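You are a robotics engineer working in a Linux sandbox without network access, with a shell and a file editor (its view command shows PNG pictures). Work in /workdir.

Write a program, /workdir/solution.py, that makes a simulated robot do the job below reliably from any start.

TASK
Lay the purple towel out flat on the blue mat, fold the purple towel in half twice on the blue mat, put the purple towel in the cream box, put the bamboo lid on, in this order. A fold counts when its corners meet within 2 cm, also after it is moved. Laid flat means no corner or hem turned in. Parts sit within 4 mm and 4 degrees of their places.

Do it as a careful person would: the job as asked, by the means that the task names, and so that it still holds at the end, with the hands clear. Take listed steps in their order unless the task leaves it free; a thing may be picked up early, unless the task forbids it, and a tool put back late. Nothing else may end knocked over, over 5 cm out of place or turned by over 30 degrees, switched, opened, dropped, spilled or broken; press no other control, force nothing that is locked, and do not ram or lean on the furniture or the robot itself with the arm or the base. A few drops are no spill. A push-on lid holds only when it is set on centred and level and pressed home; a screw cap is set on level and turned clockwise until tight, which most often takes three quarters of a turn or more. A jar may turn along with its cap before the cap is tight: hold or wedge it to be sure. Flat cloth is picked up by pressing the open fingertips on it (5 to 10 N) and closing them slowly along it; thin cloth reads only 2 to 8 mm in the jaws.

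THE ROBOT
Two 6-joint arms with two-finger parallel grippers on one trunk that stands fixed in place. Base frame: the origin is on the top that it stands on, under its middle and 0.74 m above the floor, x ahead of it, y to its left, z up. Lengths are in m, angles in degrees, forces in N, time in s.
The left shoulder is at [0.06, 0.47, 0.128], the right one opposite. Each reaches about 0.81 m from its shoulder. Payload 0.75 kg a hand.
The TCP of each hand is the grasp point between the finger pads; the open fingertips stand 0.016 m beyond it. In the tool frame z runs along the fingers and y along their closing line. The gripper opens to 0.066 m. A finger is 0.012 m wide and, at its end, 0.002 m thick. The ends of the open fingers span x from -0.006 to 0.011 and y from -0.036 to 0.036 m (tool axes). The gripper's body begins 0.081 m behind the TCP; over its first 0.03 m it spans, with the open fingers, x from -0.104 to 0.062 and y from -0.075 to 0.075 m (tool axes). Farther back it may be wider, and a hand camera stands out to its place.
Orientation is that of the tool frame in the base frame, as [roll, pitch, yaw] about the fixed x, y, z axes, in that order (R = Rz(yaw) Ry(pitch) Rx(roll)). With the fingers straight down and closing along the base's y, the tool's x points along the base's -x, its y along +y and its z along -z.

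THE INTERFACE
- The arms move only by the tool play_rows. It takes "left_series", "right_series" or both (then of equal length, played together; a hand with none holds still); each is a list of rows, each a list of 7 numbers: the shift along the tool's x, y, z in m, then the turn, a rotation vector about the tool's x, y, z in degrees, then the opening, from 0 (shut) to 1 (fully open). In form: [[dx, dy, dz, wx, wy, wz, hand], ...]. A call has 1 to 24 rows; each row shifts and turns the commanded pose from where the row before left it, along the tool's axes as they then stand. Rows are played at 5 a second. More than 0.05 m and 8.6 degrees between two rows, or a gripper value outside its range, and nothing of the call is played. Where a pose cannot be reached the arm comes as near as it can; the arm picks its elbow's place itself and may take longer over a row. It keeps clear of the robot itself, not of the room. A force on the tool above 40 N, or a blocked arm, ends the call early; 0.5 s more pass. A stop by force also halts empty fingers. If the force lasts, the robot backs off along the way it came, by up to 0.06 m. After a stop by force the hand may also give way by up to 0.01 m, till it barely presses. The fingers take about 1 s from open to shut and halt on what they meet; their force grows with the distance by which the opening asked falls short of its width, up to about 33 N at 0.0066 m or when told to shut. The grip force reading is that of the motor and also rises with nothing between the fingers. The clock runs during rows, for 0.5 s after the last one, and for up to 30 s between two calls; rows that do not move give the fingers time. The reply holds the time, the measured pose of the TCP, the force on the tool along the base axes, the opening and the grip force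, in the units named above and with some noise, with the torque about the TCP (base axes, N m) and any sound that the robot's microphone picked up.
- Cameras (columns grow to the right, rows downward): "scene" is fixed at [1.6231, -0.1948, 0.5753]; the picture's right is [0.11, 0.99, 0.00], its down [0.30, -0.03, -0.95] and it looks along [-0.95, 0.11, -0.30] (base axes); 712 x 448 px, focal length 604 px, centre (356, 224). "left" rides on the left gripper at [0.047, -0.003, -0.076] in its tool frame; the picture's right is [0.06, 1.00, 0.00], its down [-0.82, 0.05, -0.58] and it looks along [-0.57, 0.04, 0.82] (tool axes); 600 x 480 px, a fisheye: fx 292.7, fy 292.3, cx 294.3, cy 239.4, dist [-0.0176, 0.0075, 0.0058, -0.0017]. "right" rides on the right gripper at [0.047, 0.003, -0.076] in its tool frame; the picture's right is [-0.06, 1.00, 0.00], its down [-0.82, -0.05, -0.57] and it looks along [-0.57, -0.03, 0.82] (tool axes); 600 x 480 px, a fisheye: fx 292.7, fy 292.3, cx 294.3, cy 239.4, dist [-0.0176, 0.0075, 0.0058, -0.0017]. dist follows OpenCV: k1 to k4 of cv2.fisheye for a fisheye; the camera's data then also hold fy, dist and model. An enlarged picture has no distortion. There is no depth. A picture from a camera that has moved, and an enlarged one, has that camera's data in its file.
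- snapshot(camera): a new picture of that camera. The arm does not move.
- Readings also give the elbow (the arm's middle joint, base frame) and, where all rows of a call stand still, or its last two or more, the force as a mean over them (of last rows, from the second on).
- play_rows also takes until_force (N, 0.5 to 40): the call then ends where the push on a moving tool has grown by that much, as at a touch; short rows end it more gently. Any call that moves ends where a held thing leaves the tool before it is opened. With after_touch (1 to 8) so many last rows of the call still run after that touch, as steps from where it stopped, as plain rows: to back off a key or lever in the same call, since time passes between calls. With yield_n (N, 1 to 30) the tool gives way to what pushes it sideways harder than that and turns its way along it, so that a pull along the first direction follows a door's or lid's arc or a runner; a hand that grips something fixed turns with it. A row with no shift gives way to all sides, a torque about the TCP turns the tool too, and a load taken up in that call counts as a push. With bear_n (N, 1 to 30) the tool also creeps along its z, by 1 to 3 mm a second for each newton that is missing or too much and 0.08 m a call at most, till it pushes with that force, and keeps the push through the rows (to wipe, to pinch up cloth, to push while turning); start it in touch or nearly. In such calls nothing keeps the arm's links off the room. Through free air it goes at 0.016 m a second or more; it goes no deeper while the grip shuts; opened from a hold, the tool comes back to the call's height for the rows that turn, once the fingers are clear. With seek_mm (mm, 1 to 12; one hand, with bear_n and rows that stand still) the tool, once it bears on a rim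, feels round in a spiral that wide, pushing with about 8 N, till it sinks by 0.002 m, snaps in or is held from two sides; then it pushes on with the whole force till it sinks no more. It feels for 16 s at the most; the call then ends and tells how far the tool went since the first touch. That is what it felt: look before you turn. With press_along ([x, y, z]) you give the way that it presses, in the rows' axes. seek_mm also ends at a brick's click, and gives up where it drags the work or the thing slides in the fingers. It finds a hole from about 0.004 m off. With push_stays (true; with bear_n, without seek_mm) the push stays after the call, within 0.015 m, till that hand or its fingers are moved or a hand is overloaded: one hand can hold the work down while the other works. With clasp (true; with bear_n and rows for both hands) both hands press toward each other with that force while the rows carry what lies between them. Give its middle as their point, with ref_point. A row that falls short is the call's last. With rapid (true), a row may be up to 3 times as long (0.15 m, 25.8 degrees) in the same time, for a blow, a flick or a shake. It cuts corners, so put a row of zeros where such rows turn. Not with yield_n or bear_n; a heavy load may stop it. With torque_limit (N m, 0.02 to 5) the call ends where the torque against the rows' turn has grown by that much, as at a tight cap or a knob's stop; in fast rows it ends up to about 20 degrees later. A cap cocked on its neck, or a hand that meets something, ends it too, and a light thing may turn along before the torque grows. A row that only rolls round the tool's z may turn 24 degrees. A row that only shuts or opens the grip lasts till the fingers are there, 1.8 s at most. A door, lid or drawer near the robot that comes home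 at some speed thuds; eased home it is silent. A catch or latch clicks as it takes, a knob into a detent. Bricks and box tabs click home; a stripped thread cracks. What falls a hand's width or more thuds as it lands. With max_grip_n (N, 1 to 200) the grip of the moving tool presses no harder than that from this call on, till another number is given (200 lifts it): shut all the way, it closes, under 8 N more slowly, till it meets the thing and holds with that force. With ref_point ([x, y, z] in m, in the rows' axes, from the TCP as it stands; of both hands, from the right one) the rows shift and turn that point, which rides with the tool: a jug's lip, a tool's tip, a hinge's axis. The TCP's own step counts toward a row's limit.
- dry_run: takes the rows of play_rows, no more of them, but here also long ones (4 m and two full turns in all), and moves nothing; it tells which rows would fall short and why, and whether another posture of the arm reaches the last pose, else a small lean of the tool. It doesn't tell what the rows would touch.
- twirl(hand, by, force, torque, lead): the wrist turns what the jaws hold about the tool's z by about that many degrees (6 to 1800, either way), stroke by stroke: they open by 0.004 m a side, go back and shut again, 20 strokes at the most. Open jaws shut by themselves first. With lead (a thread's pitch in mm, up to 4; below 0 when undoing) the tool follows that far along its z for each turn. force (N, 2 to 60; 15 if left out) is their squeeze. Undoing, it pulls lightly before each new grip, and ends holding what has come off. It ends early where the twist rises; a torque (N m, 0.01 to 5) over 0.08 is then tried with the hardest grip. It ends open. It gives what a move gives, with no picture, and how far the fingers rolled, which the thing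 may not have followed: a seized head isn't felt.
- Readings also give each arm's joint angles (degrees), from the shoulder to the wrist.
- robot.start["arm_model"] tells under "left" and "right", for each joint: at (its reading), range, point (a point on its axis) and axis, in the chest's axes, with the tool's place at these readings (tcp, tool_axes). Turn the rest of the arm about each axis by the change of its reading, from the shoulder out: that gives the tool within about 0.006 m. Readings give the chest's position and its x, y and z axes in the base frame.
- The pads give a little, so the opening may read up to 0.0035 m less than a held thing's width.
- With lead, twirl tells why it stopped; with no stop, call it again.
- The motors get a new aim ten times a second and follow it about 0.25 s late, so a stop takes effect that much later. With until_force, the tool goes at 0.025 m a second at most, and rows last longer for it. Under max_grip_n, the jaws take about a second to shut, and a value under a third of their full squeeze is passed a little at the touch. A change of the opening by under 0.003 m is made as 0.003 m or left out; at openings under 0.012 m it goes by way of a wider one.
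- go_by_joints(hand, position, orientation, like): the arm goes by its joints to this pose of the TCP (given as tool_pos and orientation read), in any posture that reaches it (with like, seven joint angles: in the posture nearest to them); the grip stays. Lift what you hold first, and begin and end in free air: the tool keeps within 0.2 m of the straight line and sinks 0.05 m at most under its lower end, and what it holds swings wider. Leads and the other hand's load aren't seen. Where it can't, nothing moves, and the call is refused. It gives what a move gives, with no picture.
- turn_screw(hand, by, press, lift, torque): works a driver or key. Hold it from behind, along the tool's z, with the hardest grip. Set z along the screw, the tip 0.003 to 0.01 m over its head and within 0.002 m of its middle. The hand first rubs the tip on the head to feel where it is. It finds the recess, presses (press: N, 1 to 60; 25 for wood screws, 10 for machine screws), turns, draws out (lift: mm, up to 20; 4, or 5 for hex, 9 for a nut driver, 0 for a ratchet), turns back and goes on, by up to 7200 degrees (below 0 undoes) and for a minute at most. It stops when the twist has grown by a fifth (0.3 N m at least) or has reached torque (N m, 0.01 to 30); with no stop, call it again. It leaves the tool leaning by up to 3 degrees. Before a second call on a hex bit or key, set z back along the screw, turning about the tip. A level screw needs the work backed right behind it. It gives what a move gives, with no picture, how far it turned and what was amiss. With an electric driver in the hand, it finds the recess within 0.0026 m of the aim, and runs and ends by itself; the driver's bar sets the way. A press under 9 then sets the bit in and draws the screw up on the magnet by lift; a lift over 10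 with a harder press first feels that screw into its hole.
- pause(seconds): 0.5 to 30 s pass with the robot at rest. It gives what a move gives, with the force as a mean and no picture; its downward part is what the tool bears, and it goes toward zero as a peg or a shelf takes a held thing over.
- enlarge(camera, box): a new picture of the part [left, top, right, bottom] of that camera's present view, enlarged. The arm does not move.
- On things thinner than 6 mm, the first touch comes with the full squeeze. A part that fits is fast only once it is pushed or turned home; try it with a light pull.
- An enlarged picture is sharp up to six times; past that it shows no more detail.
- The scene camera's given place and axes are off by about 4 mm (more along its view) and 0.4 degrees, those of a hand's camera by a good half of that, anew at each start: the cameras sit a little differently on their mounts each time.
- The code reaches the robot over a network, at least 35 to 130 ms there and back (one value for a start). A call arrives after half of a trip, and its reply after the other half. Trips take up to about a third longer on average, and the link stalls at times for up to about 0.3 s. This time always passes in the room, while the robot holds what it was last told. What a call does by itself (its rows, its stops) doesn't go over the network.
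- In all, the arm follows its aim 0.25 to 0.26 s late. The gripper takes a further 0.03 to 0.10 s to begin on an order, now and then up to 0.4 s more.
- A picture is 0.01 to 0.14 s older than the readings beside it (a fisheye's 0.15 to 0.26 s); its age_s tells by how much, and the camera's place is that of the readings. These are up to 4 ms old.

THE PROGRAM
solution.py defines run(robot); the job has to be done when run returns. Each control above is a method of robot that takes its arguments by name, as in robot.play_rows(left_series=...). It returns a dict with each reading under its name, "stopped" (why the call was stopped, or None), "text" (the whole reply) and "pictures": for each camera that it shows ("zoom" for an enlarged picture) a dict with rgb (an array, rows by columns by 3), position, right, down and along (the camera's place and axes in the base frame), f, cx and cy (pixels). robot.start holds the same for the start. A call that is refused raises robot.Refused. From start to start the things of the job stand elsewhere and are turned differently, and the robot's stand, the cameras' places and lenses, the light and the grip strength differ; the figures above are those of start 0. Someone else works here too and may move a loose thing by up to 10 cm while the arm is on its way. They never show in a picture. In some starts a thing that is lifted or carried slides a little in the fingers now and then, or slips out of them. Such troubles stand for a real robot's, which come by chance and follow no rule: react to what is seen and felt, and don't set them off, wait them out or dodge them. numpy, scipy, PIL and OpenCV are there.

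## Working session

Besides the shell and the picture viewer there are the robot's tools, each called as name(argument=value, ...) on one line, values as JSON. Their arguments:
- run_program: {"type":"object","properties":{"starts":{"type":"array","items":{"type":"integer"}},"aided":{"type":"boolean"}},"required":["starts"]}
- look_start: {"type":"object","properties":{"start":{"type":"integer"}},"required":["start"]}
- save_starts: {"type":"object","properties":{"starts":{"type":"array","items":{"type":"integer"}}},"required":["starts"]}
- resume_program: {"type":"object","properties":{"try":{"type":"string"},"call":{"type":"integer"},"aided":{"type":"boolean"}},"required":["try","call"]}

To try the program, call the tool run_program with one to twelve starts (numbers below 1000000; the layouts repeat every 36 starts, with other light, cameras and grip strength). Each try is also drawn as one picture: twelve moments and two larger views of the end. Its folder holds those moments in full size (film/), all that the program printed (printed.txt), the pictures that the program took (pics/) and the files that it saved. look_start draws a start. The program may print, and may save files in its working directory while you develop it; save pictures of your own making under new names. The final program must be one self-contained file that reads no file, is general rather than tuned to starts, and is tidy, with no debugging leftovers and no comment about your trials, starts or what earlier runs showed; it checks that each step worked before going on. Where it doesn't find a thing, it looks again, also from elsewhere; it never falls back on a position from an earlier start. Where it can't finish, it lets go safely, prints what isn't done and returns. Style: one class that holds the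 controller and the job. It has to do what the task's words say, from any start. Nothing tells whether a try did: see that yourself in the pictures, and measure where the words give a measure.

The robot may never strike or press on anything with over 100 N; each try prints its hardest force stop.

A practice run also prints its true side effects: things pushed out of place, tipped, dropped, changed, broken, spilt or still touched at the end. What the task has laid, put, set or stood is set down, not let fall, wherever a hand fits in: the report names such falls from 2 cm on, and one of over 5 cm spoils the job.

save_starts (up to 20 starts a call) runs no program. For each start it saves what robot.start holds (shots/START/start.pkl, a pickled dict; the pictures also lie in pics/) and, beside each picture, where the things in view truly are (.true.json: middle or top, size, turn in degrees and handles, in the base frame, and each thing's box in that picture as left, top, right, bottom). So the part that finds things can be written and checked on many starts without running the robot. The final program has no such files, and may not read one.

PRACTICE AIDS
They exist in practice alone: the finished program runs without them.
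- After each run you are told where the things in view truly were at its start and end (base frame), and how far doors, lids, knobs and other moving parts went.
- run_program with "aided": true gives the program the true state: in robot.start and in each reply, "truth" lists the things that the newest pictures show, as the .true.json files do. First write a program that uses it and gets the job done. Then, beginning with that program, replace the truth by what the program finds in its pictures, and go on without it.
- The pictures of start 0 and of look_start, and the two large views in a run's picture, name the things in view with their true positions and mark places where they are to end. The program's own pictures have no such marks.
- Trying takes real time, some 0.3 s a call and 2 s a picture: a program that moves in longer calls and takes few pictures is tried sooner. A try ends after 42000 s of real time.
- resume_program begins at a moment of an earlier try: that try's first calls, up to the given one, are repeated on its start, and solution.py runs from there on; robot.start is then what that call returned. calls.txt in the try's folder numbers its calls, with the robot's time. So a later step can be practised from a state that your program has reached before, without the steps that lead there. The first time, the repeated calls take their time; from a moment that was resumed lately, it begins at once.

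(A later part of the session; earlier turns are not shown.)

```bash
cd /workdir; for s in 18 21; do echo == $s; grep -v '^    #' runs/012_start$s/log.txt | cut -c1-330 | grep -v 'STEP survey\|STEP find_box'; done
```

```text
== 18
STEP find_mat at #0 t0.0 v0
  BOX [0.383, -0.2704, 0.0518, -5.8213, -0.5605, 0.1422] lid None [('cream box', {'centre': [0.379, -0.269, 0.028], 'yaw': 84.0, 'tilt': 0}), ('bamboo lid', {'centre': [0.385, -0.528, 0.017], 'yaw': 97.0, 'tilt': 0})]
  PROGRESS (-1,) -> -1 quad [[0.442, 0.232], [0.277, 0.394], [0.339, 0.458], [0.499, 0.402]] sides [0.232, 0.09, 0.169, 0.179] area 0.0255 unseen 0 creases 894 flaws [0.5, 2.0, 2.6]
  TRUTH corners [[0.406, 0.274, 0.003], [0.497, 0.401, 0.008], [0.322, 0.37, 0.005], [0.464, 0.279, 0.039]] open 0.22
STEP spread at #13 t14.2 v8
STEP hang_by_tip at #13 t14.2 v8
STEP take_tail at #21 t30.4 v10
STEP take_long_edge at #34 t51.4 v12
STEP lay at #41 t62.8 v14
  PROGRESS (-1,) -> -1 quad [[0.237, -0.123], [0.249, 0.268], [0.471, 0.252], [0.44, -0.134]] sides [0.392, 0.223, 0.387, 0.204] area 0.086 unseen 0 creases 19 flaws [1.4, 0.4, 0.5, 0.3]
  TRUTH corners [[0.44, -0.139, 0.003], [0.474, 0.256, 0.003], [0.29, 0.265, 0.004], [0.271, -0.125, 0.004]] open 0.75
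STEP spread at #50 t77.0 v17
STEP lay at #56 t87.0 v19
  PROGRESS (-1,) -> 0 quad [[0.22, -0.129], [0.215, 0.263], [0.503, 0.262], [0.509, -0.124]] sides [0.392, 0.289, 0.386, 0.288] area 0.1136 unseen 0 creases 0 flaws [0.2, 0.4, 0.3, 0.2]
  TRUTH corners [[0.51, -0.128, 0.003], [0.506, 0.265, 0.004], [0.21, 0.265, 0.003], [0.215, -0.132, 0.009]] open 1.0
STEP fold_across at #67 t103.2 v23
  PROGRESS (0,) -> 1 quad [[0.234, -0.127], [0.23, 0.264], [0.372, 0.263], [0.379, -0.128]] sides [0.391, 0.142, 0.391, 0.145] area 0.0578 unseen 0 creases 379 flaws [0.8, 0.5, 0.6, 0.3]
  TRUTH corners [[0.24, -0.134, 0.016], [0.226, 0.264, 0.015], [0.227, 0.266, 0.003], [0.229, -0.131, 0.009]] open 0.52
STEP fold_along at #84 t125.5 v29
  PROGRESS (1,) -> 2 quad [[0.229, -0.096], [0.224, 0.099], [0.368, 0.094], [0.374, -0.087]] sides [0.194, 0.145, 0.181, 0.145] area 0.0283 unseen 0 creases 80 flaws [0.5, 0.6, 0.3, 0.5]
  TRUTH corners [[0.232, -0.099, 0.011], [0.224, -0.101, 0.015], [0.225, -0.09, 0.023], [0.221, -0.096, 0.003]] open 0.26
STEP put_in_box at #99 t144.5 v33
  BOX [0.3845, -0.2706, 0.0508, -5.857, -1.056, 0.1755] lid None [('cream box', {'centre': [0.379, -0.269, 0.028], 'yaw': 84.0, 'tilt': 0}), ('bamboo lid', {'centre': [0.385, -0.528, 0.017], 'yaw': 97.0, 'tilt': 0}), ('wrist rest lid', {'centre': [0.29, 0.2, -0.337], 'yaw': 90.0, 'tilt': 0})]
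  BOX [0.3807, -0.2702, 0.0542, -5.6923, -0.3644, 0.0979] lid None [('cream box', {'centre': [0.379, -0.269, 0.028], 'yaw': 84.0, 'tilt': 0}), ('bamboo lid', {'centre': [0.385, -0.528, 0.017], 'yaw': 97.0, 'tilt': 0}), ('wrist rest lid', {'centre': [0.29, 0.2, -0.337], 'yaw': 90.0, 'tilt': 0})]
STEP put_lid_on at #114 t176.9 v38
  BOX [0.3807, -0.2702, 0.0541, -5.6971, -0.3769, 0.0986] lid None [('cream box', {'centre': [0.379, -0.269, 0.028], 'yaw': 84.0, 'tilt': 0}), ('bamboo lid', {'centre': [0.385, -0.528, 0.017], 'yaw': 97.0, 'tilt': 0}), ('wrist rest lid', {'centre': [0.29, 0.2, -0.337], 'yaw': 90.0, 'tilt': 0})]
STEP take_lid at #125 t196.2 v44
SETBACK in take_lid: stopped in row 1 (right hand): the force on the tool passed its limit at 43 N (the readings are from after the stop); the commanded pose is now the measured one
  BOX [0.3801, -0.2697, 0.0554, -5.8302, 0.0056, -0.3247] lid None [('cream box', {'centre': [0.379, -0.269, 0.028], 'yaw': 84.0, 'tilt': 0}), ('bamboo lid', {'centre': [0.318, -0.523, 0.017], 'yaw': 97.0, 'tilt': 0}), ('wrist rest lid', {'centre': [0.29, 0.2, -0.337], 'yaw': 90.0, 'tilt': 0})]
SETBACK in put_lid_on: stopped in row 1 (right hand): the force on the tool passed its limit at 43 N (the readings are from after the stop); the commanded pose is now the measured one
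  BOX [0.3801, -0.2697, 0.0554, -5.8302, 0.0056, -0.3247] lid None [('cream box', {'centre': [0.379, -0.269, 0.028], 'yaw': 84.0, 'tilt': 0}), ('bamboo lid', {'centre': [0.318, -0.523, 0.017], 'yaw': 97.0, 'tilt': 0}), ('wrist rest lid', {'centre': [0.29, 0.2, -0.337], 'yaw': 90.0, 'tilt': 0})]
PRINT Trying again: stopped in row 1 (right hand): the force on the tool passed its limit at 43 N (the readings are from after the stop); the commanded pose is now the measured one.
STEP recover at #130 t202.3 v45
STEP put_lid_on at #131 t205.0 v45
  BOX [0.3806, -0.2702, 0.0537, -5.6712, -0.1007, 0.1283] lid None [('cream box', {'centre': [0.379, -0.269, 0.028], 'yaw': 84.0, 'tilt': 0}), ('bamboo lid', {'centre': [0.318, -0.523, 0.017], 'yaw': 97.0, 'tilt': 0}), ('wrist rest lid', {'centre': [0.29, 0.2, -0.337], 'yaw': 90.0, 'tilt': 0})]
STEP take_lid at #140 t216.3 v50
SETBACK in take_lid: stopped in row 1 (right hand): the force on the tool passed its limit at 46 N (the readings are from after the stop); the commanded pose is now the measured one
  BOX [0.3804, -0.2698, 0.0553, -5.7643, -0.08, -0.2472] lid None [('cream box', {'centre': [0.379, -0.269, 0.028], 'yaw': 84.0, 'tilt': 0}), ('bamboo lid', {'centre': [0.318, -0.523, 0.017], 'yaw': 97.0, 'tilt': 0}), ('wrist rest lid', {'centre': [0.29, 0.2, -0.337], 'yaw': 90.0, 'tilt': 0})]
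SETBACK in put_lid_on: stopped in row 1 (right hand): the force on the tool passed its limit at 46 N (the readings are from after the stop); the commanded pose is now the measured one
  BOX [0.3804, -0.2698, 0.0553, -5.7643, -0.08, -0.2472] lid None [('cream box', {'centre': [0.379, -0.269, 0.028], 'yaw': 84.0, 'tilt': 0}), ('bamboo lid', {'centre': [0.318, -0.523, 0.017], 'yaw': 97.0, 'tilt': 0}), ('wrist rest lid', {'centre': [0.29, 0.2, -0.337], 'yaw': 90.0, 'tilt': 0})]
PRINT Trying again: stopped in row 1 (right hand): the force on the tool passed its limit at 46 N (the readings are from after the stop); the commanded pose is now the measured one.
STEP recover at #145 t222.3 v51
STEP put_lid_on at #146 t225.1 v51
  BOX [0.3807, -0.2702, 0.054, -5.7015, -0.4637, 0.0526] lid None [('cream box', {'centre': [0.379, -0.269, 0.028], 'yaw': 84.0, 'tilt': 0}), ('bamboo lid', {'centre': [0.318, -0.523, 0.017], 'yaw': 97.0, 'tilt': 0}), ('wrist rest lid', {'centre': [0.29, 0.2, -0.337], 'yaw': 90.0, 'tilt': 0})]
STEP take_lid at #155 t236.6 v56
  BOX [0.3799, -0.2696, 0.0554, -5.8589, 0.0836, -0.3428] lid None [('cream box', {'centre': [0.379, -0.269, 0.028], 'yaw': 84.0, 'tilt': 0}), ('bamboo lid', {'centre': [0.312, -0.522, 0.091], 'yaw': 99.0, 'tilt': 2}), ('wrist rest lid', {'centre': [0.29, 0.2, -0.337], 'yaw': 90.0, 'tilt': 0})]
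STEP seat_lid at #164 t247.0 v58
SETBACK in seat_lid: the lid cannot be made out in the hand
  BOX [0.3799, -0.2696, 0.0554, -5.8589, 0.0836, -0.3428] lid [0.3091, -0.5276, 0.0076, 7.8001, -2.7802, -1.1755] [('cream box', {'centre': [0.379, -0.269, 0.028], 'yaw': 84.0, 'tilt': 0}), ('bamboo lid', {'centre': [0.387, -0.276, 0.115], 'yaw': 86.0, 'tilt': 2}), ('wrist rest lid', {'centre': [0.29, 0.2, -0.337], 'yaw': 90.0, 
SETBACK in put_lid_on: the lid cannot be made out in the hand
  BOX [0.3799, -0.2696, 0.0554, -5.8589, 0.0836, -0.3428] lid [0.3091, -0.5276, 0.0076, 7.8001, -2.7802, -1.1755] [('cream box', {'centre': [0.379, -0.269, 0.028], 'yaw': 84.0, 'tilt': 0}), ('bamboo lid', {'centre': [0.387, -0.276, 0.115], 'yaw': 86.0, 'tilt': 2}), ('wrist rest lid', {'centre': [0.29, 0.2, -0.337], 'yaw': 90.0, 
PRINT Trying again: the lid cannot be made out in the hand.
STEP recover at #165 t247.0 v59
STEP put_lid_back at #165 t247.0 v59
STEP put_lid_on at #171 t256.3 v59
  BOX [0.3806, -0.2702, 0.0538, -5.6947, -0.0773, 0.0547] lid [0.3091, -0.5276, 0.0076, 7.8001, -2.7802, -1.1755] [('cream box', {'centre': [0.379, -0.269, 0.028], 'yaw': 84.0, 'tilt': 0}), ('bamboo lid', {'centre': [0.319, -0.512, 0.017], 'yaw': 98.0, 'tilt': 0}), ('wrist rest lid', {'centre': [0.29, 0.2, -0.337], 'yaw': 90.0, 
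STEP take_lid at #178 t265.3 v63
  BOX [0.3782, -0.2715, 0.0544, -3.0581, -0.101, -0.3126] lid [0.3091, -0.5276, 0.0076, 7.8001, -2.7802, -1.1755] [('cream box', {'centre': [0.379, -0.269, 0.028], 'yaw': 84.0, 'tilt': 0}), ('bamboo lid', {'centre': [0.31, -0.512, 0.092], 'yaw': 99.0, 'tilt': 2}), ('wrist rest lid', {'centre': [0.29, 0.2, -0.337], 'yaw': 90.0, '
STEP seat_lid at #187 t275.9 v65
  BOX [0.3782, -0.2715, 0.0544, -3.0581, -0.101, -0.3126] lid [0.3085, -0.5193, 0.0061, 11.2389, -2.8703, -1.4055] [('cream box', {'centre': [0.374, -0.275, 0.028], 'yaw': 84.0, 'tilt': 0}), ('bamboo lid', {'centre': [0.386, -0.259, 0.072], 'yaw': 83.0, 'tilt': 0}), ('wrist rest lid', {'centre': [0.29, 0.2, -0.337], 'yaw': 90.0,
STEP take_lid at #200 t289.9 v69
SETBACK in take_lid: the lid is not where it was
  BOX [0.3782, -0.2715, 0.0544, -3.0581, -0.101, -0.3126] lid [0.3085, -0.5193, 0.0061, 11.2389, -2.8703, -1.4055] [('cream box', {'centre': [0.374, -0.275, 0.028], 'yaw': 84.0, 'tilt': 0}), ('bamboo lid', {'centre': [0.386, -0.259, 0.072], 'yaw': 83.0, 'tilt': 0}), ('wrist rest lid', {'centre': [0.29, 0.2, -0.337], 'yaw': 90.0,
SETBACK in put_lid_on: the lid is not where it was
  BOX [0.3782, -0.2715, 0.0544, -3.0581, -0.101, -0.3126] lid [0.3085, -0.5193, 0.0061, 11.2389, -2.8703, -1.4055] [('cream box', {'centre': [0.374, -0.275, 0.028], 'yaw': 84.0, 'tilt': 0}), ('bamboo lid', {'centre': [0.386, -0.259, 0.072], 'yaw': 83.0, 'tilt': 0}), ('wrist rest lid', {'centre': [0.29, 0.2, -0.337], 'yaw': 90.0,
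PRINT Trying again: the lid is not where it was.
STEP recover at #202 t294.0 v70
STEP put_lid_on at #203 t297.4 v70
SETBACK in find_box: the box or the lid is not in sight
  BOX [0.3782, -0.2715, 0.0544, -3.0581, -0.101, -0.3126] lid [0.3085, -0.5193, 0.0061, 11.2389, -2.8703, -1.4055] [('cream box', {'centre': [0.374, -0.275, 0.028], 'yaw': 84.0, 'tilt': 0}), ('bamboo lid', {'centre': [0.386, -0.259, 0.072], 'yaw': 83.0, 'tilt': 0}), ('wrist rest lid', {'centre': [0.29, 0.2, -0.337], 'yaw': 90.0,
SETBACK in put_lid_on: the box or the lid is not in sight
  BOX [0.3782, -0.2715, 0.0544, -3.0581, -0.101, -0.3126] lid [0.3085, -0.5193, 0.0061, 11.2389, -2.8703, -1.4055] [('cream box', {'centre': [0.374, -0.275, 0.028], 'yaw': 84.0, 'tilt': 0}), ('bamboo lid', {'centre': [0.386, -0.259, 0.072], 'yaw': 83.0, 'tilt': 0}), ('wrist rest lid', {'centre': [0.29, 0.2, -0.337], 'yaw': 90.0,
PRINT Trying again: the box or the lid is not in sight.
STEP recover at #227 t336.3 v82
STEP put_lid_on at #228 t340.6 v82
SETBACK in find_box: the box or the lid is not in sight
  BOX [0.3782, -0.2715, 0.0544, -3.0581, -0.101, -0.3126] lid [0.3085, -0.5193, 0.0061, 11.2389, -2.8703, -1.4055] [('cream box', {'centre': [0.374, -0.275, 0.028], 'yaw': 84.0, 'tilt': 0}), ('bamboo lid', {'centre': [0.386, -0.259, 0.072], 'yaw': 83.0, 'tilt': 0}), ('wrist rest lid', {'centre': [0.29, 0.2, -0.337], 'yaw': 90.0,
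SETBACK in put_lid_on: the box or the lid is not in sight
  BOX [0.3782, -0.2715, 0.0544, -3.0581, -0.101, -0.3126] lid [0.3085, -0.5193, 0.0061, 11.2389, -2.8703, -1.4055] [('cream box', {'centre': [0.374, -0.275, 0.028], 'yaw': 84.0, 'tilt': 0}), ('bamboo lid', {'centre': [0.386, -0.259, 0.072], 'yaw': 83.0, 'tilt': 0}), ('wrist rest lid', {'centre': [0.29, 0.2, -0.337], 'yaw': 90.0,
PRINT Trying again: the box or the lid is not in sight.
STEP recover at #252 t379.2 v94
PRINT Stopped: the lid does not go on.
STEP recover at #253 t382.7 v94
PRINT Not done: put the lid on.
END 383.9
== 21
STEP find_mat at #0 t0.0 v0
  BOX [0.3371, -0.2024, 0.053, -1.3278, 1.0139, 0.1182] lid None [('cream box', {'centre': [0.336, -0.203, 0.028], 'yaw': 89.0, 'tilt': 0}), ('bamboo lid', {'centre': [0.358, -0.424, 0.017], 'yaw': 88.0, 'tilt': 0})]
  PROGRESS (-1,) -> -1 quad [[0.391, 0.378], [0.309, 0.626], [0.355, 0.641], [0.507, 0.516]] sides [0.261, 0.049, 0.197, 0.18] area 0.0243 unseen 0 creases 803 flaws [2.1, 1.1, 2.4, 2.3]
  TRUTH corners [[0.378, 0.43, 0.003], [0.506, 0.512, 0.005], [0.297, 0.595, 0.003], [0.413, 0.42, 0.053]] open 0.22
STEP spread at #13 t17.4 v8
STEP hang_by_tip at #13 t17.4 v8
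STEP take_tail at #21 t37.1 v10
STEP take_long_edge at #33 t57.7 v12
STEP lay at #40 t69.4 v14
  PROGRESS (-1,) -> -1 quad [[0.217, -0.053], [0.234, 0.331], [0.512, 0.316], [0.473, -0.072]] sides [0.384, 0.279, 0.39, 0.257] area 0.1074 unseen 0 creases 159 flaws [2.0, 0.4, 0.4, 0.7]
  TRUTH corners [[0.47, -0.081, 0.003], [0.512, 0.316, 0.003], [0.229, 0.326, 0.016], [0.211, -0.055, 0.004]] open 0.93
STEP spread at #49 t88.1 v17
STEP lay at #55 t102.1 v19
  PROGRESS (-1,) -> -1 quad [[0.247, -0.062], [0.215, 0.338], [0.506, 0.338], [0.51, -0.049]] sides [0.402, 0.29, 0.387, 0.264] area 0.1134 unseen 0 creases 0 flaws [0.4, 0.7, 0.7, 0.3]
  TRUTH corners [[0.509, -0.054, 0.003], [0.505, 0.338, 0.004], [0.208, 0.337, 0.004], [0.251, -0.054, 0.003]] open 0.99
STEP spread at #64 t116.8 v22
STEP lay at #71 t127.2 v24
  PROGRESS (-1,) -> 0 quad [[0.218, -0.05], [0.217, 0.343], [0.508, 0.34], [0.505, -0.048]] sides [0.393, 0.291, 0.388, 0.287] area 0.114 unseen 0 creases 0 flaws [0.5, 0.7, 0.4, 0.3]
  TRUTH corners [[0.507, -0.051, 0.003], [0.507, 0.339, 0.003], [0.21, 0.344, 0.004], [0.212, -0.055, 0.003]] open 0.99
STEP fold_across at #80 t142.0 v27
  PROGRESS (0,) -> 1 quad [[0.236, -0.043], [0.225, 0.351], [0.364, 0.348], [0.375, -0.043]] sides [0.394, 0.139, 0.391, 0.14] area 0.057 unseen 0 creases 385 flaws [0.4, 0.4, 0.7, 0.6]
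  TRUTH corners [[0.233, -0.046, 0.017], [0.22, 0.348, 0.016], [0.217, 0.349, 0.004], [0.227, -0.049, 0.003]] open 0.51
STEP fold_along at #99 t166.2 v34
  PROGRESS (1,) -> 2 quad [[0.233, -0.023], [0.218, 0.178], [0.357, 0.175], [0.368, -0.01]] sides [0.202, 0.139, 0.185, 0.136] area 0.0289 unseen 0 creases 117 flaws [0.6, 0.4, 0.5, 0.3]
  TRUTH corners [[0.23, -0.018, 0.009], [0.229, -0.03, 0.017], [0.223, -0.003, 0.02], [0.226, -0.022, 0.003]] open 0.27
STEP put_in_box at #113 t184.7 v38
  BOX [0.3424, -0.2027, 0.0498, -1.4984, -0.9884, -0.051] lid None [('cream box', {'centre': [0.336, -0.203, 0.028], 'yaw': 89.0, 'tilt': 0}), ('bamboo lid', {'centre': [0.358, -0.424, 0.017], 'yaw': 88.0, 'tilt': 0})]
  BOX [0.3385, -0.2026, 0.0539, -1.2828, -0.2953, -0.0409] lid None [('cream box', {'centre': [0.336, -0.203, 0.028], 'yaw': 89.0, 'tilt': 0}), ('bamboo lid', {'centre': [0.358, -0.424, 0.017], 'yaw': 88.0, 'tilt': 0})]
STEP put_lid_on at #128 t213.2 v43
  BOX [0.3385, -0.2025, 0.0537, -1.2981, -0.3758, -0.027] lid None [('cream box', {'centre': [0.336, -0.203, 0.028], 'yaw': 89.0, 'tilt': 0}), ('bamboo lid', {'centre': [0.358, -0.424, 0.017], 'yaw': 88.0, 'tilt': 0})]
STEP take_lid at #137 t225.6 v48
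  BOX [0.3375, -0.2017, 0.0545, -1.4807, -0.0014, -0.1852] lid None [('cream box', {'centre': [0.336, -0.203, 0.028], 'yaw': 89.0, 'tilt': 0}), ('bamboo lid', {'centre': [0.352, -0.426, 0.093], 'yaw': 88.0, 'tilt': 2})]
SETBACK in put_lid_on: the box was moved
  BOX [0.3375, -0.2017, 0.0545, -1.4807, -0.0014, -0.1852] lid [0.3618, -0.4257, 0.0057, -1.9025, 0.5495, -1.0374] [('cream box', {'centre': [0.336, -0.203, 0.028], 'yaw': 89.0, 'tilt': 0}), ('bamboo lid', {'centre': [0.339, -0.212, 0.115], 'yaw': 89.0, 'tilt': 0})]
PRINT Trying again: the box was moved.
STEP recover at #144 t234.6 v50
STEP put_lid_back at #144 t234.6 v50
STEP put_lid_on at #150 t243.4 v50
  BOX [0.3384, -0.2025, 0.0537, -1.33, -0.2309, -0.053] lid [0.3618, -0.4257, 0.0057, -1.9025, 0.5495, -1.0374] [('cream box', {'centre': [0.336, -0.203, 0.028], 'yaw': 89.0, 'tilt': 0}), ('bamboo lid', {'centre': [0.359, -0.41, 0.017], 'yaw': 89.0, 'tilt': 0})]
STEP take_lid at #159 t256.8 v55
SETBACK in take_lid: the lid is not where it was
  BOX [0.3375, -0.2016, 0.0545, -1.5281, 0.0445, -0.2547] lid [0.3618, -0.4257, 0.0057, -1.9025, 0.5495, -1.0374] [('cream box', {'centre': [0.336, -0.203, 0.028], 'yaw': 89.0, 'tilt': 0}), ('bamboo lid', {'centre': [0.359, -0.41, 0.017], 'yaw': 89.0, 'tilt': 0})]
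SETBACK in put_lid_on: the lid is not where it was
  BOX [0.3375, -0.2016, 0.0545, -1.5281, 0.0445, -0.2547] lid [0.3618, -0.4257, 0.0057, -1.9025, 0.5495, -1.0374] [('cream box', {'centre': [0.336, -0.203, 0.028], 'yaw': 89.0, 'tilt': 0}), ('bamboo lid', {'centre': [0.359, -0.41, 0.017], 'yaw': 89.0, 'tilt': 0})]
PRINT Trying again: the lid is not where it was.
STEP recover at #161 t260.2 v56
STEP put_lid_on at #162 t264.5 v56
  BOX [0.3383, -0.2026, 0.0538, -1.3442, -0.2063, -0.0828] lid [0.3618, -0.4257, 0.0057, -1.9025, 0.5495, -1.0374] [('cream box', {'centre': [0.336, -0.203, 0.028], 'yaw': 89.0, 'tilt': 0}), ('bamboo lid', {'centre': [0.359, -0.41, 0.017], 'yaw': 89.0, 'tilt': 0})]
STEP take_lid at #179 t295.4 v65
  BOX [0.3374, -0.2016, 0.0545, -1.5447, 0.0342, -0.2763] lid [0.3618, -0.4257, 0.0057, -1.9025, 0.5495, -1.0374] [('cream box', {'centre': [0.336, -0.203, 0.028], 'yaw': 89.0, 'tilt': 0}), ('bamboo lid', {'centre': [0.353, -0.412, 0.091], 'yaw': 89.0, 'tilt': 2})]
SETBACK in put_lid_on: the box was moved
  BOX [0.3374, -0.2016, 0.0545, -1.5447, 0.0342, -0.2763] lid [0.3612, -0.4121, 0.0052, -1.4622, 0.5469, -0.9838] [('cream box', {'centre': [0.336, -0.203, 0.028], 'yaw': 89.0, 'tilt': 0}), ('bamboo lid', {'centre': [0.342, -0.209, 0.117], 'yaw': 89.0, 'tilt': 1})]
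PRINT Trying again: the box was moved.
STEP recover at #188 t305.8 v67
STEP put_lid_back at #188 t305.8 v67
STEP put_lid_on at #194 t314.6 v67
  BOX [0.3384, -0.2018, 0.0535, -1.121, -0.2101, -0.082] lid [0.3612, -0.4121, 0.0052, -1.4622, 0.5469, -0.9838] [('cream box', {'centre': [0.336, -0.202, 0.028], 'yaw': 89.0, 'tilt': 0}), ('bamboo lid', {'centre': [0.361, -0.401, 0.017], 'yaw': 89.0, 'tilt': 0})]
STEP take_lid at #203 t327.9 v72
SETBACK in take_lid: the lid is not where it was
  BOX [0.3377, -0.2009, 0.0546, -1.2724, -0.0125, -0.2456] lid [0.3612, -0.4121, 0.0052, -1.4622, 0.5469, -0.9838] [('cream box', {'centre': [0.336, -0.202, 0.028], 'yaw': 89.0, 'tilt': 0}), ('bamboo lid', {'centre': [0.361, -0.401, 0.017], 'yaw': 89.0, 'tilt': 0})]
SETBACK in put_lid_on: the lid is not where it was
  BOX [0.3377, -0.2009, 0.0546, -1.2724, -0.0125, -0.2456] lid [0.3612, -0.4121, 0.0052, -1.4622, 0.5469, -0.9838] [('cream box', {'centre': [0.336, -0.202, 0.028], 'yaw': 89.0, 'tilt': 0}), ('bamboo lid', {'centre': [0.361, -0.401, 0.017], 'yaw': 89.0, 'tilt': 0})]
PRINT Trying again: the lid is not where it was.
STEP recover at #205 t331.6 v73
STEP put_lid_on at #206 t336.0 v73
  BOX [0.3384, -0.2019, 0.0536, -1.1191, -0.2246, -0.0524] lid [0.3612, -0.4121, 0.0052, -1.4622, 0.5469, -0.9838] [('cream box', {'centre': [0.336, -0.202, 0.028], 'yaw': 89.0, 'tilt': 0}), ('bamboo lid', {'centre': [0.361, -0.401, 0.017], 'yaw': 89.0, 'tilt': 0})]
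STEP take_lid at #215 t349.3 v78
SETBACK in take_lid: the lid is not where it was
  BOX [0.3375, -0.2009, 0.0545, -1.3151, 0.0254, -0.2611] lid [0.3612, -0.4121, 0.0052, -1.4622, 0.5469, -0.9838] [('cream box', {'centre': [0.336, -0.202, 0.028], 'yaw': 89.0, 'tilt': 0}), ('bamboo lid', {'centre': [0.361, -0.401, 0.017], 'yaw': 89.0, 'tilt': 0})]
SETBACK in put_lid_on: the lid is not where it was
  BOX [0.3375, -0.2009, 0.0545, -1.3151, 0.0254, -0.2611] lid [0.3612, -0.4121, 0.0052, -1.4622, 0.5469, -0.9838] [('cream box', {'centre': [0.336, -0.202, 0.028], 'yaw': 89.0, 'tilt': 0}), ('bamboo lid', {'centre': [0.361, -0.401, 0.017], 'yaw': 89.0, 'tilt': 0})]
PRINT Trying again: the lid is not where it was.
STEP recover at #217 t352.9 v79
STEP put_lid_on at #218 t357.3 v79
  BOX [0.3384, -0.2018, 0.0538, -1.1159, -0.3112, -0.0855] lid [0.3612, -0.4121, 0.0052, -1.4622, 0.5469, -0.9838] [('cream box', {'centre': [0.336, -0.202, 0.028], 'yaw': 89.0, 'tilt': 0}), ('bamboo lid', {'centre': [0.361, -0.401, 0.017], 'yaw': 89.0, 'tilt': 0})]
STEP take_lid at #227 t370.8 v84
SETBACK in take_lid: the lid is not where it was
  BOX [0.3375, -0.201, 0.0545, -1.3267, 0.0114, -0.218] lid [0.3612, -0.4121, 0.0052, -1.4622, 0.5469, -0.9838] [('cream box', {'centre': [0.336, -0.202, 0.028], 'yaw': 89.0, 'tilt': 0}), ('bamboo lid', {'centre': [0.361, -0.401, 0.017], 'yaw': 89.0, 'tilt': 0})]
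SETBACK in put_lid_on: the lid is not where it was
  BOX [0.3375, -0.201, 0.0545, -1.3267, 0.0114, -0.218] lid [0.3612, -0.4121, 0.0052, -1.4622, 0.5469, -0.9838] [('cream box', {'centre': [0.336, -0.202, 0.028], 'yaw': 89.0, 'tilt': 0}), ('bamboo lid', {'centre': [0.361, -0.401, 0.017], 'yaw': 89.0, 'tilt': 0})]
PRINT Trying again: the lid is not where it was.
STEP recover at #229 t374.5 v85
PRINT Stopped: the lid does not go on.
STEP recover at #230 t379.0 v85
PRINT Not done: put the lid on.
END 380.2
```

View /workdir/runs/012_start18/film.png

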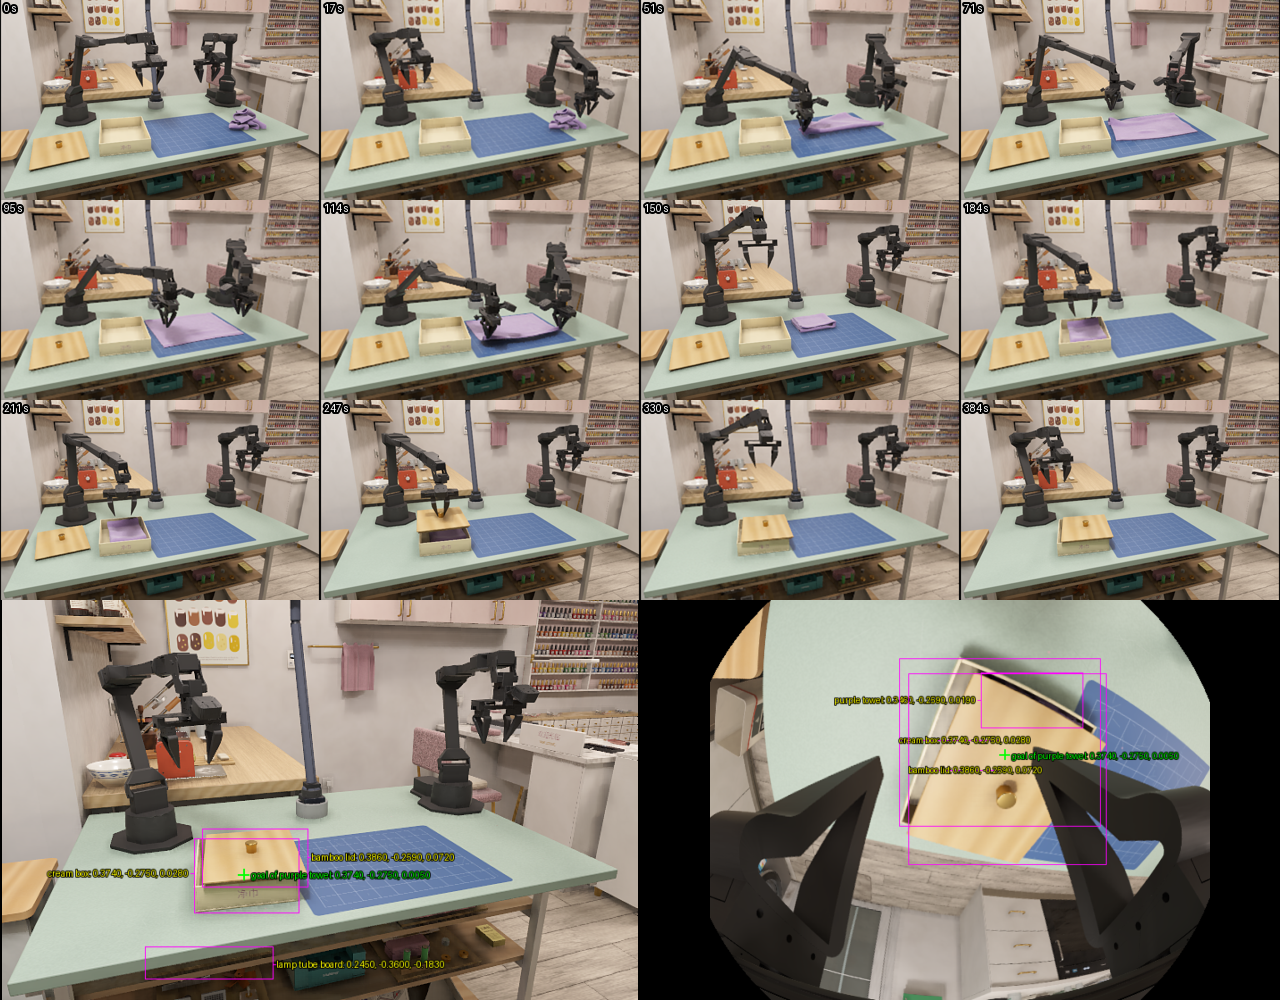

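```bash
cd /workdir; for s in 19 20; do echo == $s; grep -v '^    #' runs/012_start$s/log.txt | grep -v 'STEP survey\|STEP find_box\|  BOX\|PRINT\|STEP recover\|STEP spread' | cut -c1-230 ; done
```

```text
== 19
STEP find_mat at #0 t0.0 v0
  PROGRESS (-1,) -> -1 quad [[0.391, 0.258], [0.302, 0.467], [0.327, 0.53], [0.508, 0.385]] sides [0.227, 0.067, 0.232, 0.172] area 0.0326 unseen 0 creases 1308 flaws [2.1, 3.3, 2.6, 0.5]
  TRUTH corners [[0.377, 0.313, 0.003], [0.508, 0.388, 0.01], [0.311, 0.474, 0.003], [0.404, 0.314, 0.048]] open 0.28
STEP hang_by_tip at #13 t15.4 v8
STEP take_tail at #21 t33.1 v10
STEP take_long_edge at #34 t54.1 v12
STEP lay at #41 t66.9 v14
  PROGRESS (-1,) -> -1 quad [[0.241, -0.125], [0.226, 0.254], [0.506, 0.259], [0.5, -0.132]] sides [0.379, 0.28, 0.392, 0.26] area 0.1046 unseen 65 creases 827 flaws [0.4, 0.3, 0.3]
  TRUTH corners [[0.503, -0.135, 0.003], [0.508, 0.263, 0.006], [0.223, 0.258, 0.005], [0.22, -0.118, 0.013]] open 0.92
STEP lay at #58 t104.9 v20
  PROGRESS (-1,) -> -1 quad [[0.237, -0.125], [0.229, 0.267], [0.515, 0.263], [0.504, -0.125]] sides [0.392, 0.286, 0.388, 0.267] area 0.1102 unseen 125 creases 0 flaws [0.5, 0.5, 0.3]
  TRUTH corners [[0.507, -0.127, 0.003], [0.518, 0.265, 0.007], [0.226, 0.272, 0.004], [0.211, -0.125, 0.008]] open 0.99
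STEP lay at #75 t134.9 v26
  PROGRESS (-1,) -> -1 quad [[0.229, -0.127], [0.211, 0.264], [0.504, 0.262], [0.5, -0.126]] sides [0.392, 0.293, 0.388, 0.271] area 0.112 unseen 121 creases 0 flaws [0.5, 0.5, 0.3]
  TRUTH corners [[0.503, -0.127, 0.003], [0.506, 0.266, 0.003], [0.21, 0.27, 0.003], [0.208, -0.129, 0.004]] open 1.0
STEP lay at #92 t165.9 v32
  PROGRESS (-1,) -> -1 quad [[0.229, -0.131], [0.209, 0.263], [0.5, 0.263], [0.504, -0.124]] sides [0.394, 0.291, 0.387, 0.275] area 0.1122 unseen 144 creases 1 flaws [0.6, 0.6, 0.4]
  TRUTH corners [[0.507, -0.125, 0.003], [0.502, 0.267, 0.004], [0.206, 0.267, 0.004], [0.211, -0.131, 0.005]] open 0.99
STEP hang_by_tip at #103 t183.7 v36
STEP take_tail at #111 t205.1 v38
STEP take_long_edge at #123 t226.1 v40
STEP lay at #130 t238.8 v42
  PROGRESS (-1,) -> -1 quad [[0.229, -0.122], [0.233, 0.27], [0.49, 0.253], [0.462, -0.136]] sides [0.392, 0.257, 0.39, 0.233] area 0.0961 unseen 0 creases 4 flaws [1.8, 0.6, 0.5, 1.2]
  TRUTH corners [[0.464, -0.138, 0.003], [0.494, 0.258, 0.003], [0.23, 0.264, 0.004], [0.255, -0.12, 0.003]] open 0.83
STEP lay at #145 t265.2 v47
  PROGRESS (-1,) -> -1 quad [[0.231, -0.129], [0.216, 0.261], [0.505, 0.26], [0.503, -0.124]] sides [0.391, 0.289, 0.385, 0.272] area 0.1113 unseen 137 creases 0 flaws [0.5, 0.4, 0.7]
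  TRUTH corners [[0.504, -0.127, 0.003], [0.508, 0.265, 0.004], [0.213, 0.267, 0.003], [0.211, -0.128, 0.01]] open 1.0
STEP lay at #162 t293.4 v53
  PROGRESS (-1,) -> -1 quad [[0.227, -0.125], [0.215, 0.267], [0.504, 0.263], [0.501, -0.124]] sides [0.392, 0.289, 0.387, 0.274] area 0.1124 unseen 115 creases 0 flaws [0.5, 0.4, 0.5]
  TRUTH corners [[0.503, -0.125, 0.003], [0.507, 0.268, 0.003], [0.213, 0.272, 0.004], [0.207, -0.125, 0.004]] open 1.0
STEP lay at #179 t322.7 v59
  PROGRESS (-1,) -> -1 quad [[0.227, -0.129], [0.212, 0.263], [0.502, 0.259], [0.502, -0.127]] sides [0.392, 0.29, 0.386, 0.275] area 0.1119 unseen 131 creases 0 flaws [0.6, 0.6, 0.3]
  TRUTH corners [[0.505, -0.128, 0.003], [0.505, 0.263, 0.003], [0.21, 0.267, 0.004], [0.21, -0.13, 0.004]] open 0.99
STEP hang_by_tip at #190 t340.6 v63
STEP take_tail at #199 t363.6 v65
SETBACK in take_tail: a hand does not get to its place
SETBACK in spread: a hand does not get to its place
  PROGRESS (-1,) -> -1 quad [[0.2, 0.357], [0.266, 0.424], [0.501, 0.336], [0.338, 0.229]] sides [0.094, 0.251, 0.195, 0.188] area 0.0357 unseen 0 creases 49 flaws [1.2, 1.6, 1.0]
  TRUTH corners [[0.358, 0.283, 0.003], [0.345, 0.31, 0.034], [0.504, 0.309, 0.004], [0.253, 0.29, 0.012]] open 0.31
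STEP hang_by_tip at #223 t400.8 v71
STEP take_tail at #232 t422.8 v73
STEP take_long_edge at #244 t443.5 v75
SETBACK in take_long_edge: no long edge lies open
SETBACK in spread: no long edge lies open
  PROGRESS (-1,) -> -1 quad [[0.187, 0.018], [0.496, 0.249], [0.499, 0.248], [0.33, -0.153]] sides [0.386, 0.004, 0.435, 0.224] area 0.0556 unseen 24 creases 601 flaws [1.5, 1.8, 2.6]
  TRUTH corners [[0.308, -0.158, 0.006], [0.25, 0.107, 0.003], [0.495, 0.254, 0.014], [0.168, 0.041, 0.003]] open 0.49
STEP hang_by_tip at #257 t462.7 v80
STEP take_tail at #265 t479.8 v82
STEP take_long_edge at #278 t501.1 v84
SETBACK in take_long_edge: no long edge lies open
SETBACK in spread: no long edge lies open
  PROGRESS (-1,) -> -1 quad [[0.189, 0.017], [0.344, 0.282], [0.413, 0.326], [0.345, -0.14]] sides [0.307, 0.082, 0.471, 0.222] area 0.0488 unseen 0 creases 830 flaws [1.3, 3.4, 0.4]
  TRUTH corners [[0.331, -0.143, 0.011], [0.232, 0.117, 0.003], [0.41, 0.329, 0.015], [0.185, 0.019, 0.003]] open 0.43
STEP hang_by_tip at #289 t517.6 v88
STEP take_tail at #297 t533.9 v90
STEP take_long_edge at #310 t555.7 v92
SETBACK in take_long_edge: no long edge lies open
SETBACK in spread: no long edge lies open
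  PROGRESS (-1,) -> -1 quad [[0.186, 0.014], [0.394, 0.334], [0.402, 0.333], [0.358, -0.122]] sides [0.381, 0.009, 0.457, 0.22] area 0.0503 unseen 0 creases 830 flaws [0.4, 0.9, 2.8]
  TRUTH corners [[0.319, -0.142, 0.008], [0.225, 0.124, 0.003], [0.4, 0.338, 0.01], [0.182, 0.018, 0.003]] open 0.44
STEP hang_by_tip at #321 t572.5 v96
STEP take_tail at #329 t590.2 v98
STEP take_long_edge at #342 t615.7 v100
SETBACK in take_long_edge: no long edge lies open
SETBACK in spread: no long edge lies open
  PROGRESS (-1,) -> -1 quad [[0.266, -0.156], [0.184, 0.219], [0.382, 0.245], [0.336, -0.151]] sides [0.383, 0.2, 0.399, 0.069] area 0.0652 unseen 0 creases 776 flaws [1.0, 1.7, 1.7, 1.2, 0.3]
  TRUTH corners [[0.18, 0.221, 0.003], [0.271, -0.156, 0.003], [0.308, -0.061, 0.003], [0.331, 0.187, 0.021]] open 0.56
SETBACK in spread: stopped in row 2 (right hand): the force on the tool passed its limit at 42 N (the readings are from after the stop); the commanded pose is now the measured one
  PROGRESS (-1,) -> -1 quad [[0.263, -0.157], [0.184, 0.218], [0.383, 0.245], [0.336, -0.15]] sides [0.383, 0.201, 0.398, 0.073] area 0.0652 unseen 0 creases 784 flaws [0.9, 1.5, 1.7, 1.3, 0.3]
  TRUTH corners [[0.18, 0.221, 0.003], [0.266, -0.158, 0.003], [0.308, -0.061, 0.003], [0.331, 0.187, 0.021]] open 0.56
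STEP lay at #369 t656.1 v111
  PROGRESS (-1,) -> -1 quad [[0.234, -0.129], [0.216, 0.258], [0.502, 0.272], [0.516, -0.119]] sides [0.387, 0.287, 0.391, 0.282] area 0.1127 unseen 91 creases 6 flaws [0.4, 0.5, 0.6]
  TRUTH corners [[0.213, 0.263, 0.003], [0.223, -0.128, 0.003], [0.519, -0.121, 0.003], [0.504, 0.278, 0.005]] open 1.0
STEP lay at #386 t684.5 v117
  PROGRESS (-1,) -> -1 quad [[0.229, -0.129], [0.209, 0.262], [0.501, 0.263], [0.502, -0.126]] sides [0.392, 0.291, 0.389, 0.273] area 0.1114 unseen 144 creases 4 flaws [0.6, 0.3, 0.3]
  TRUTH corners [[0.207, 0.268, 0.003], [0.208, -0.13, 0.003], [0.504, -0.127, 0.003], [0.504, 0.266, 0.005]] open 0.99
STEP hang_by_tip at #397 t702.2 v121
SETBACK in hang_by_tip: the load slipped out of the fingers
SETBACK in spread: the load slipped out of the fingers
  PROGRESS (-1,) -> -1 quad [[0.226, -0.135], [0.226, 0.256], [0.518, 0.236], [0.495, -0.146]] sides [0.39, 0.292, 0.382, 0.269] area 0.1097 unseen 135 creases 0 flaws [0.4, 0.4, 0.3]
  TRUTH corners [[0.224, 0.261, 0.003], [0.211, -0.137, 0.003], [0.498, -0.147, 0.003], [0.521, 0.24, 0.006]] open 1.0
STEP lay at #416 t737.5 v128
END 749.5
== 20
STEP find_mat at #0 t0.0 v0
  PROGRESS (-1,) -> -1 quad [[0.387, 0.261], [0.275, 0.512], [0.374, 0.501], [0.481, 0.416]] sides [0.276, 0.1, 0.137, 0.182] area 0.0273 unseen 0 creases 1160 flaws [1.2, 2.2, 1.0]
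  TRUTH corners [[0.365, 0.313, 0.003], [0.477, 0.413, 0.015], [0.262, 0.468, 0.003], [0.398, 0.307, 0.054]] open 0.24
STEP hang_by_tip at #13 t17.5 v8
STEP take_tail at #21 t37.8 v10
STEP take_long_edge at #33 t60.8 v12
STEP lay at #40 t72.1 v14
  PROGRESS (-1,) -> -1 quad [[0.227, -0.108], [0.224, 0.267], [0.502, 0.278], [0.509, -0.113]] sides [0.375, 0.278, 0.391, 0.282] area 0.1088 unseen 0 creases 5 flaws [0.6, 0.4, 0.4, 0.5]
  TRUTH corners [[0.507, -0.123, 0.003], [0.501, 0.275, 0.003], [0.218, 0.261, 0.01], [0.22, -0.118, 0.005]] open 0.95
STEP lay at #55 t97.8 v19
  PROGRESS (-1,) -> -1 quad [[0.251, -0.131], [0.242, 0.266], [0.501, 0.268], [0.513, -0.119]] sides [0.398, 0.259, 0.388, 0.263] area 0.1031 unseen 0 creases 0 flaws [0.5, 0.5, 0.6, 0.5]
  TRUTH corners [[0.51, -0.13, 0.003], [0.5, 0.264, 0.005], [0.266, 0.26, 0.003], [0.273, -0.137, 0.003]] open 0.9
STEP lay at #70 t122.8 v24
  PROGRESS (-1,) -> -1 quad [[0.25, -0.131], [0.246, 0.267], [0.505, 0.262], [0.507, -0.121]] sides [0.399, 0.259, 0.383, 0.257] area 0.1019 unseen 0 creases 0 flaws [0.6, 0.4, 0.5, 0.6]
  TRUTH corners [[0.505, -0.128, 0.004], [0.502, 0.261, 0.004], [0.268, 0.261, 0.003], [0.269, -0.135, 0.003]] open 0.89
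STEP lay at #85 t148.3 v29
  PROGRESS (-1,) -> -1 quad [[0.223, -0.123], [0.246, 0.27], [0.505, 0.266], [0.511, -0.118]] sides [0.394, 0.259, 0.385, 0.288] area 0.1051 unseen 0 creases 2 flaws [0.5, 0.4, 0.6, 0.7]
  TRUTH corners [[0.511, -0.126, 0.003], [0.503, 0.263, 0.004], [0.267, 0.26, 0.003], [0.215, -0.132, 0.003]] open 0.92
STEP hang_by_tip at #94 t163.2 v32
STEP take_tail at #102 t183.4 v34
STEP take_long_edge at #114 t203.8 v36
SETBACK in take_long_edge: no long edge lies open
SETBACK in spread: no long edge lies open
  PROGRESS (-1,) -> -1 quad [[0.27, -0.101], [0.207, 0.193], [0.392, 0.34], [0.367, -0.084]] sides [0.301, 0.236, 0.425, 0.099] area 0.0574 unseen 0 creases 589 flaws [1.0, 0.3, 2.5, 0.7, 2.3]
  TRUTH corners [[0.221, -0.011, 0.009], [0.384, 0.333, 0.019], [0.177, 0.135, 0.011], [0.259, -0.104, 0.016]] open 0.5
STEP hang_by_tip at #125 t220.1 v40
STEP take_tail at #133 t236.6 v42
STEP take_long_edge at #145 t257.8 v44
STEP lay at #152 t269.8 v46
  PROGRESS (-1,) -> -1 quad [[0.247, -0.115], [0.223, 0.263], [0.506, 0.285], [0.516, -0.103]] sides [0.379, 0.284, 0.388, 0.27] area 0.1055 unseen 0 creases 214 flaws [2.6, 0.4, 0.3, 0.5]
  TRUTH corners [[0.514, -0.115, 0.003], [0.504, 0.283, 0.003], [0.218, 0.256, 0.017], [0.241, -0.112, 0.027]] open 0.92
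STEP lay at #167 t299.2 v51
  PROGRESS (-1,) -> 0 quad [[0.222, -0.12], [0.218, 0.27], [0.509, 0.268], [0.514, -0.121]] sides [0.39, 0.291, 0.389, 0.292] area 0.1151 unseen 0 creases 0 flaws [0.3, 0.5, 0.5, 0.4]
  TRUTH corners [[0.512, -0.13, 0.003], [0.506, 0.267, 0.004], [0.21, 0.263, 0.013], [0.214, -0.129, 0.005]] open 1.0
STEP fold_across at #178 t316.6 v55
  PROGRESS (0,) -> 1 quad [[0.241, -0.119], [0.233, 0.27], [0.375, 0.271], [0.382, -0.121]] sides [0.389, 0.142, 0.391, 0.142] area 0.0563 unseen 0 creases 348 flaws [0.4, 0.4, 0.5, 0.3]
  TRUTH corners [[0.233, -0.124, 0.02], [0.228, 0.265, 0.017], [0.228, 0.266, 0.009], [0.234, -0.133, 0.005]] open 0.51
STEP fold_along at #196 t341.4 v62
  PROGRESS (1,) -> 2 quad [[0.237, -0.092], [0.226, 0.103], [0.37, 0.099], [0.378, -0.078]] sides [0.195, 0.144, 0.177, 0.142] area 0.0276 unseen 0 creases 88 flaws [1.1, 0.8, 0.4, 0.5]
  TRUTH corners [[0.225, -0.091, 0.009], [0.229, -0.102, 0.015], [0.228, -0.089, 0.02], [0.228, -0.1, 0.005]] open 0.26
STEP put_in_box at #212 t361.8 v67
SETBACK in put_in_box: the towel does not lie inside the box
  PROGRESS (2,) -> -1 quad [[0.219, -0.37], [0.211, -0.234], [0.37, -0.225], [0.383, -0.358]] sides [0.136, 0.159, 0.134, 0.164] area 0.0228 unseen 2 creases 179 flaws [0.4, 0.3, 0.7, 1.7]
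  TRUTH corners [[0.223, -0.224, 0.041], [0.203, -0.241, 0.062], [0.214, -0.238, 0.061], [0.218, -0.23, 0.036]] open 0.23
STEP fetch at #231 t395.6 v74
  PROGRESS (-1,) -> -1 quad [[0.334, -0.043], [0.459, 0.094], [0.534, -0.018], [0.438, -0.134]] sides [0.185, 0.135, 0.15, 0.138] area 0.027 unseen 0 creases 889 flaws [1.1, 0.9, 1.5]
  TRUTH corners [[0.359, -0.071, 0.013], [0.354, -0.082, 0.016], [0.357, -0.07, 0.032], [0.327, -0.049, 0.007]] open 0.22
STEP hang_by_tip at #242 t423.0 v77
SETBACK in hang_by_tip: the towel did not hang by a corner
SETBACK in spread: the towel did not hang by a corner
  PROGRESS (-1,) -> -1 quad [[0.289, 0.155], [0.235, 0.465], [0.311, 0.494], [0.404, 0.201]] sides [0.315, 0.081, 0.307, 0.124] area 0.0423 unseen 0 creases 859 flaws [2.5, 0.5, 0.6, 2.2, 1.0, 1.4]
  TRUTH corners [[0.287, 0.144, 0.003], [0.399, 0.19, 0.004], [0.22, 0.334, 0.02], [0.311, 0.387, 0.003]] open 0.37
STEP hang_by_tip at #259 t452.8 v82
STEP take_tail at #268 t472.1 v84
STEP take_long_edge at #280 t496.2 v86
SETBACK in take_long_edge: no long edge lies open
SETBACK in spread: no long edge lies open
  PROGRESS (-1,) -> -1 quad [[0.199, 0.024], [0.346, 0.297], [0.419, 0.337], [0.357, -0.097]] sides [0.31, 0.084, 0.439, 0.2] area 0.0589 unseen 0 creases 548 flaws [0.6, 1.9, 0.4, 2.4, 1.7]
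  TRUTH corners [[0.19, 0.021, 0.012], [0.412, 0.334, 0.021], [0.267, 0.168, 0.003], [0.279, -0.087, 0.003]] open 0.51
STEP hang_by_tip at #291 t512.2 v90
STEP take_tail at #299 t528.1 v92
STEP take_long_edge at #326 t574.7 v98
SETBACK in take_long_edge: no long edge lies open
SETBACK in spread: no long edge lies open
  PROGRESS (-1,) -> -1 quad [[0.191, 0.012], [0.46, 0.282], [0.465, 0.28], [0.351, -0.154]] sides [0.381, 0.005, 0.449, 0.23] area 0.06 unseen 0 creases 688 flaws [1.4, 1.3, 2.7, 1.8, 0.7]
  TRUTH corners [[0.184, 0.013, 0.02], [0.457, 0.277, 0.015], [0.222, 0.12, 0.004], [0.305, -0.162, 0.004]] open 0.52
STEP hang_by_tip at #337 t591.2 v102
STEP take_tail at #345 t607.5 v104
STEP take_long_edge at #357 t632.1 v106
STEP lay at #364 t642.9 v108
  PROGRESS (-1,) -> -1 quad [[0.239, -0.119], [0.239, 0.257], [0.524, 0.253], [0.506, -0.135]] sides [0.377, 0.285, 0.388, 0.267] area 0.1038 unseen 21 creases 556 flaws [0.5, 0.3, 0.5]
  TRUTH corners [[0.503, -0.145, 0.003], [0.523, 0.251, 0.003], [0.231, 0.254, 0.003], [0.235, -0.112, 0.036]] open 0.91
STEP lay at #381 t675.5 v114
  PROGRESS (-1,) -> 0 quad [[0.216, -0.121], [0.22, 0.271], [0.513, 0.264], [0.508, -0.123]] sides [0.392, 0.293, 0.387, 0.292] area 0.1153 unseen 0 creases 0 flaws [0.3, 0.5, 0.4, 0.3]
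  TRUTH corners [[0.504, -0.133, 0.003], [0.511, 0.262, 0.004], [0.213, 0.268, 0.004], [0.207, -0.131, 0.004]] open 1.0
STEP fold_across at #392 t692.3 v118
  PROGRESS (0,) -> 1 quad [[0.229, -0.117], [0.239, 0.274], [0.381, 0.269], [0.37, -0.125]] sides [0.392, 0.142, 0.394, 0.142] area 0.0564 unseen 0 creases 327 flaws [0.5, 0.6, 0.6, 0.5]
  TRUTH corners [[0.22, -0.121, 0.017], [0.232, 0.27, 0.016], [0.232, 0.269, 0.004], [0.224, -0.13, 0.004]] open 0.51
STEP fold_along at #411 t717.0 v125
END 738.0
```

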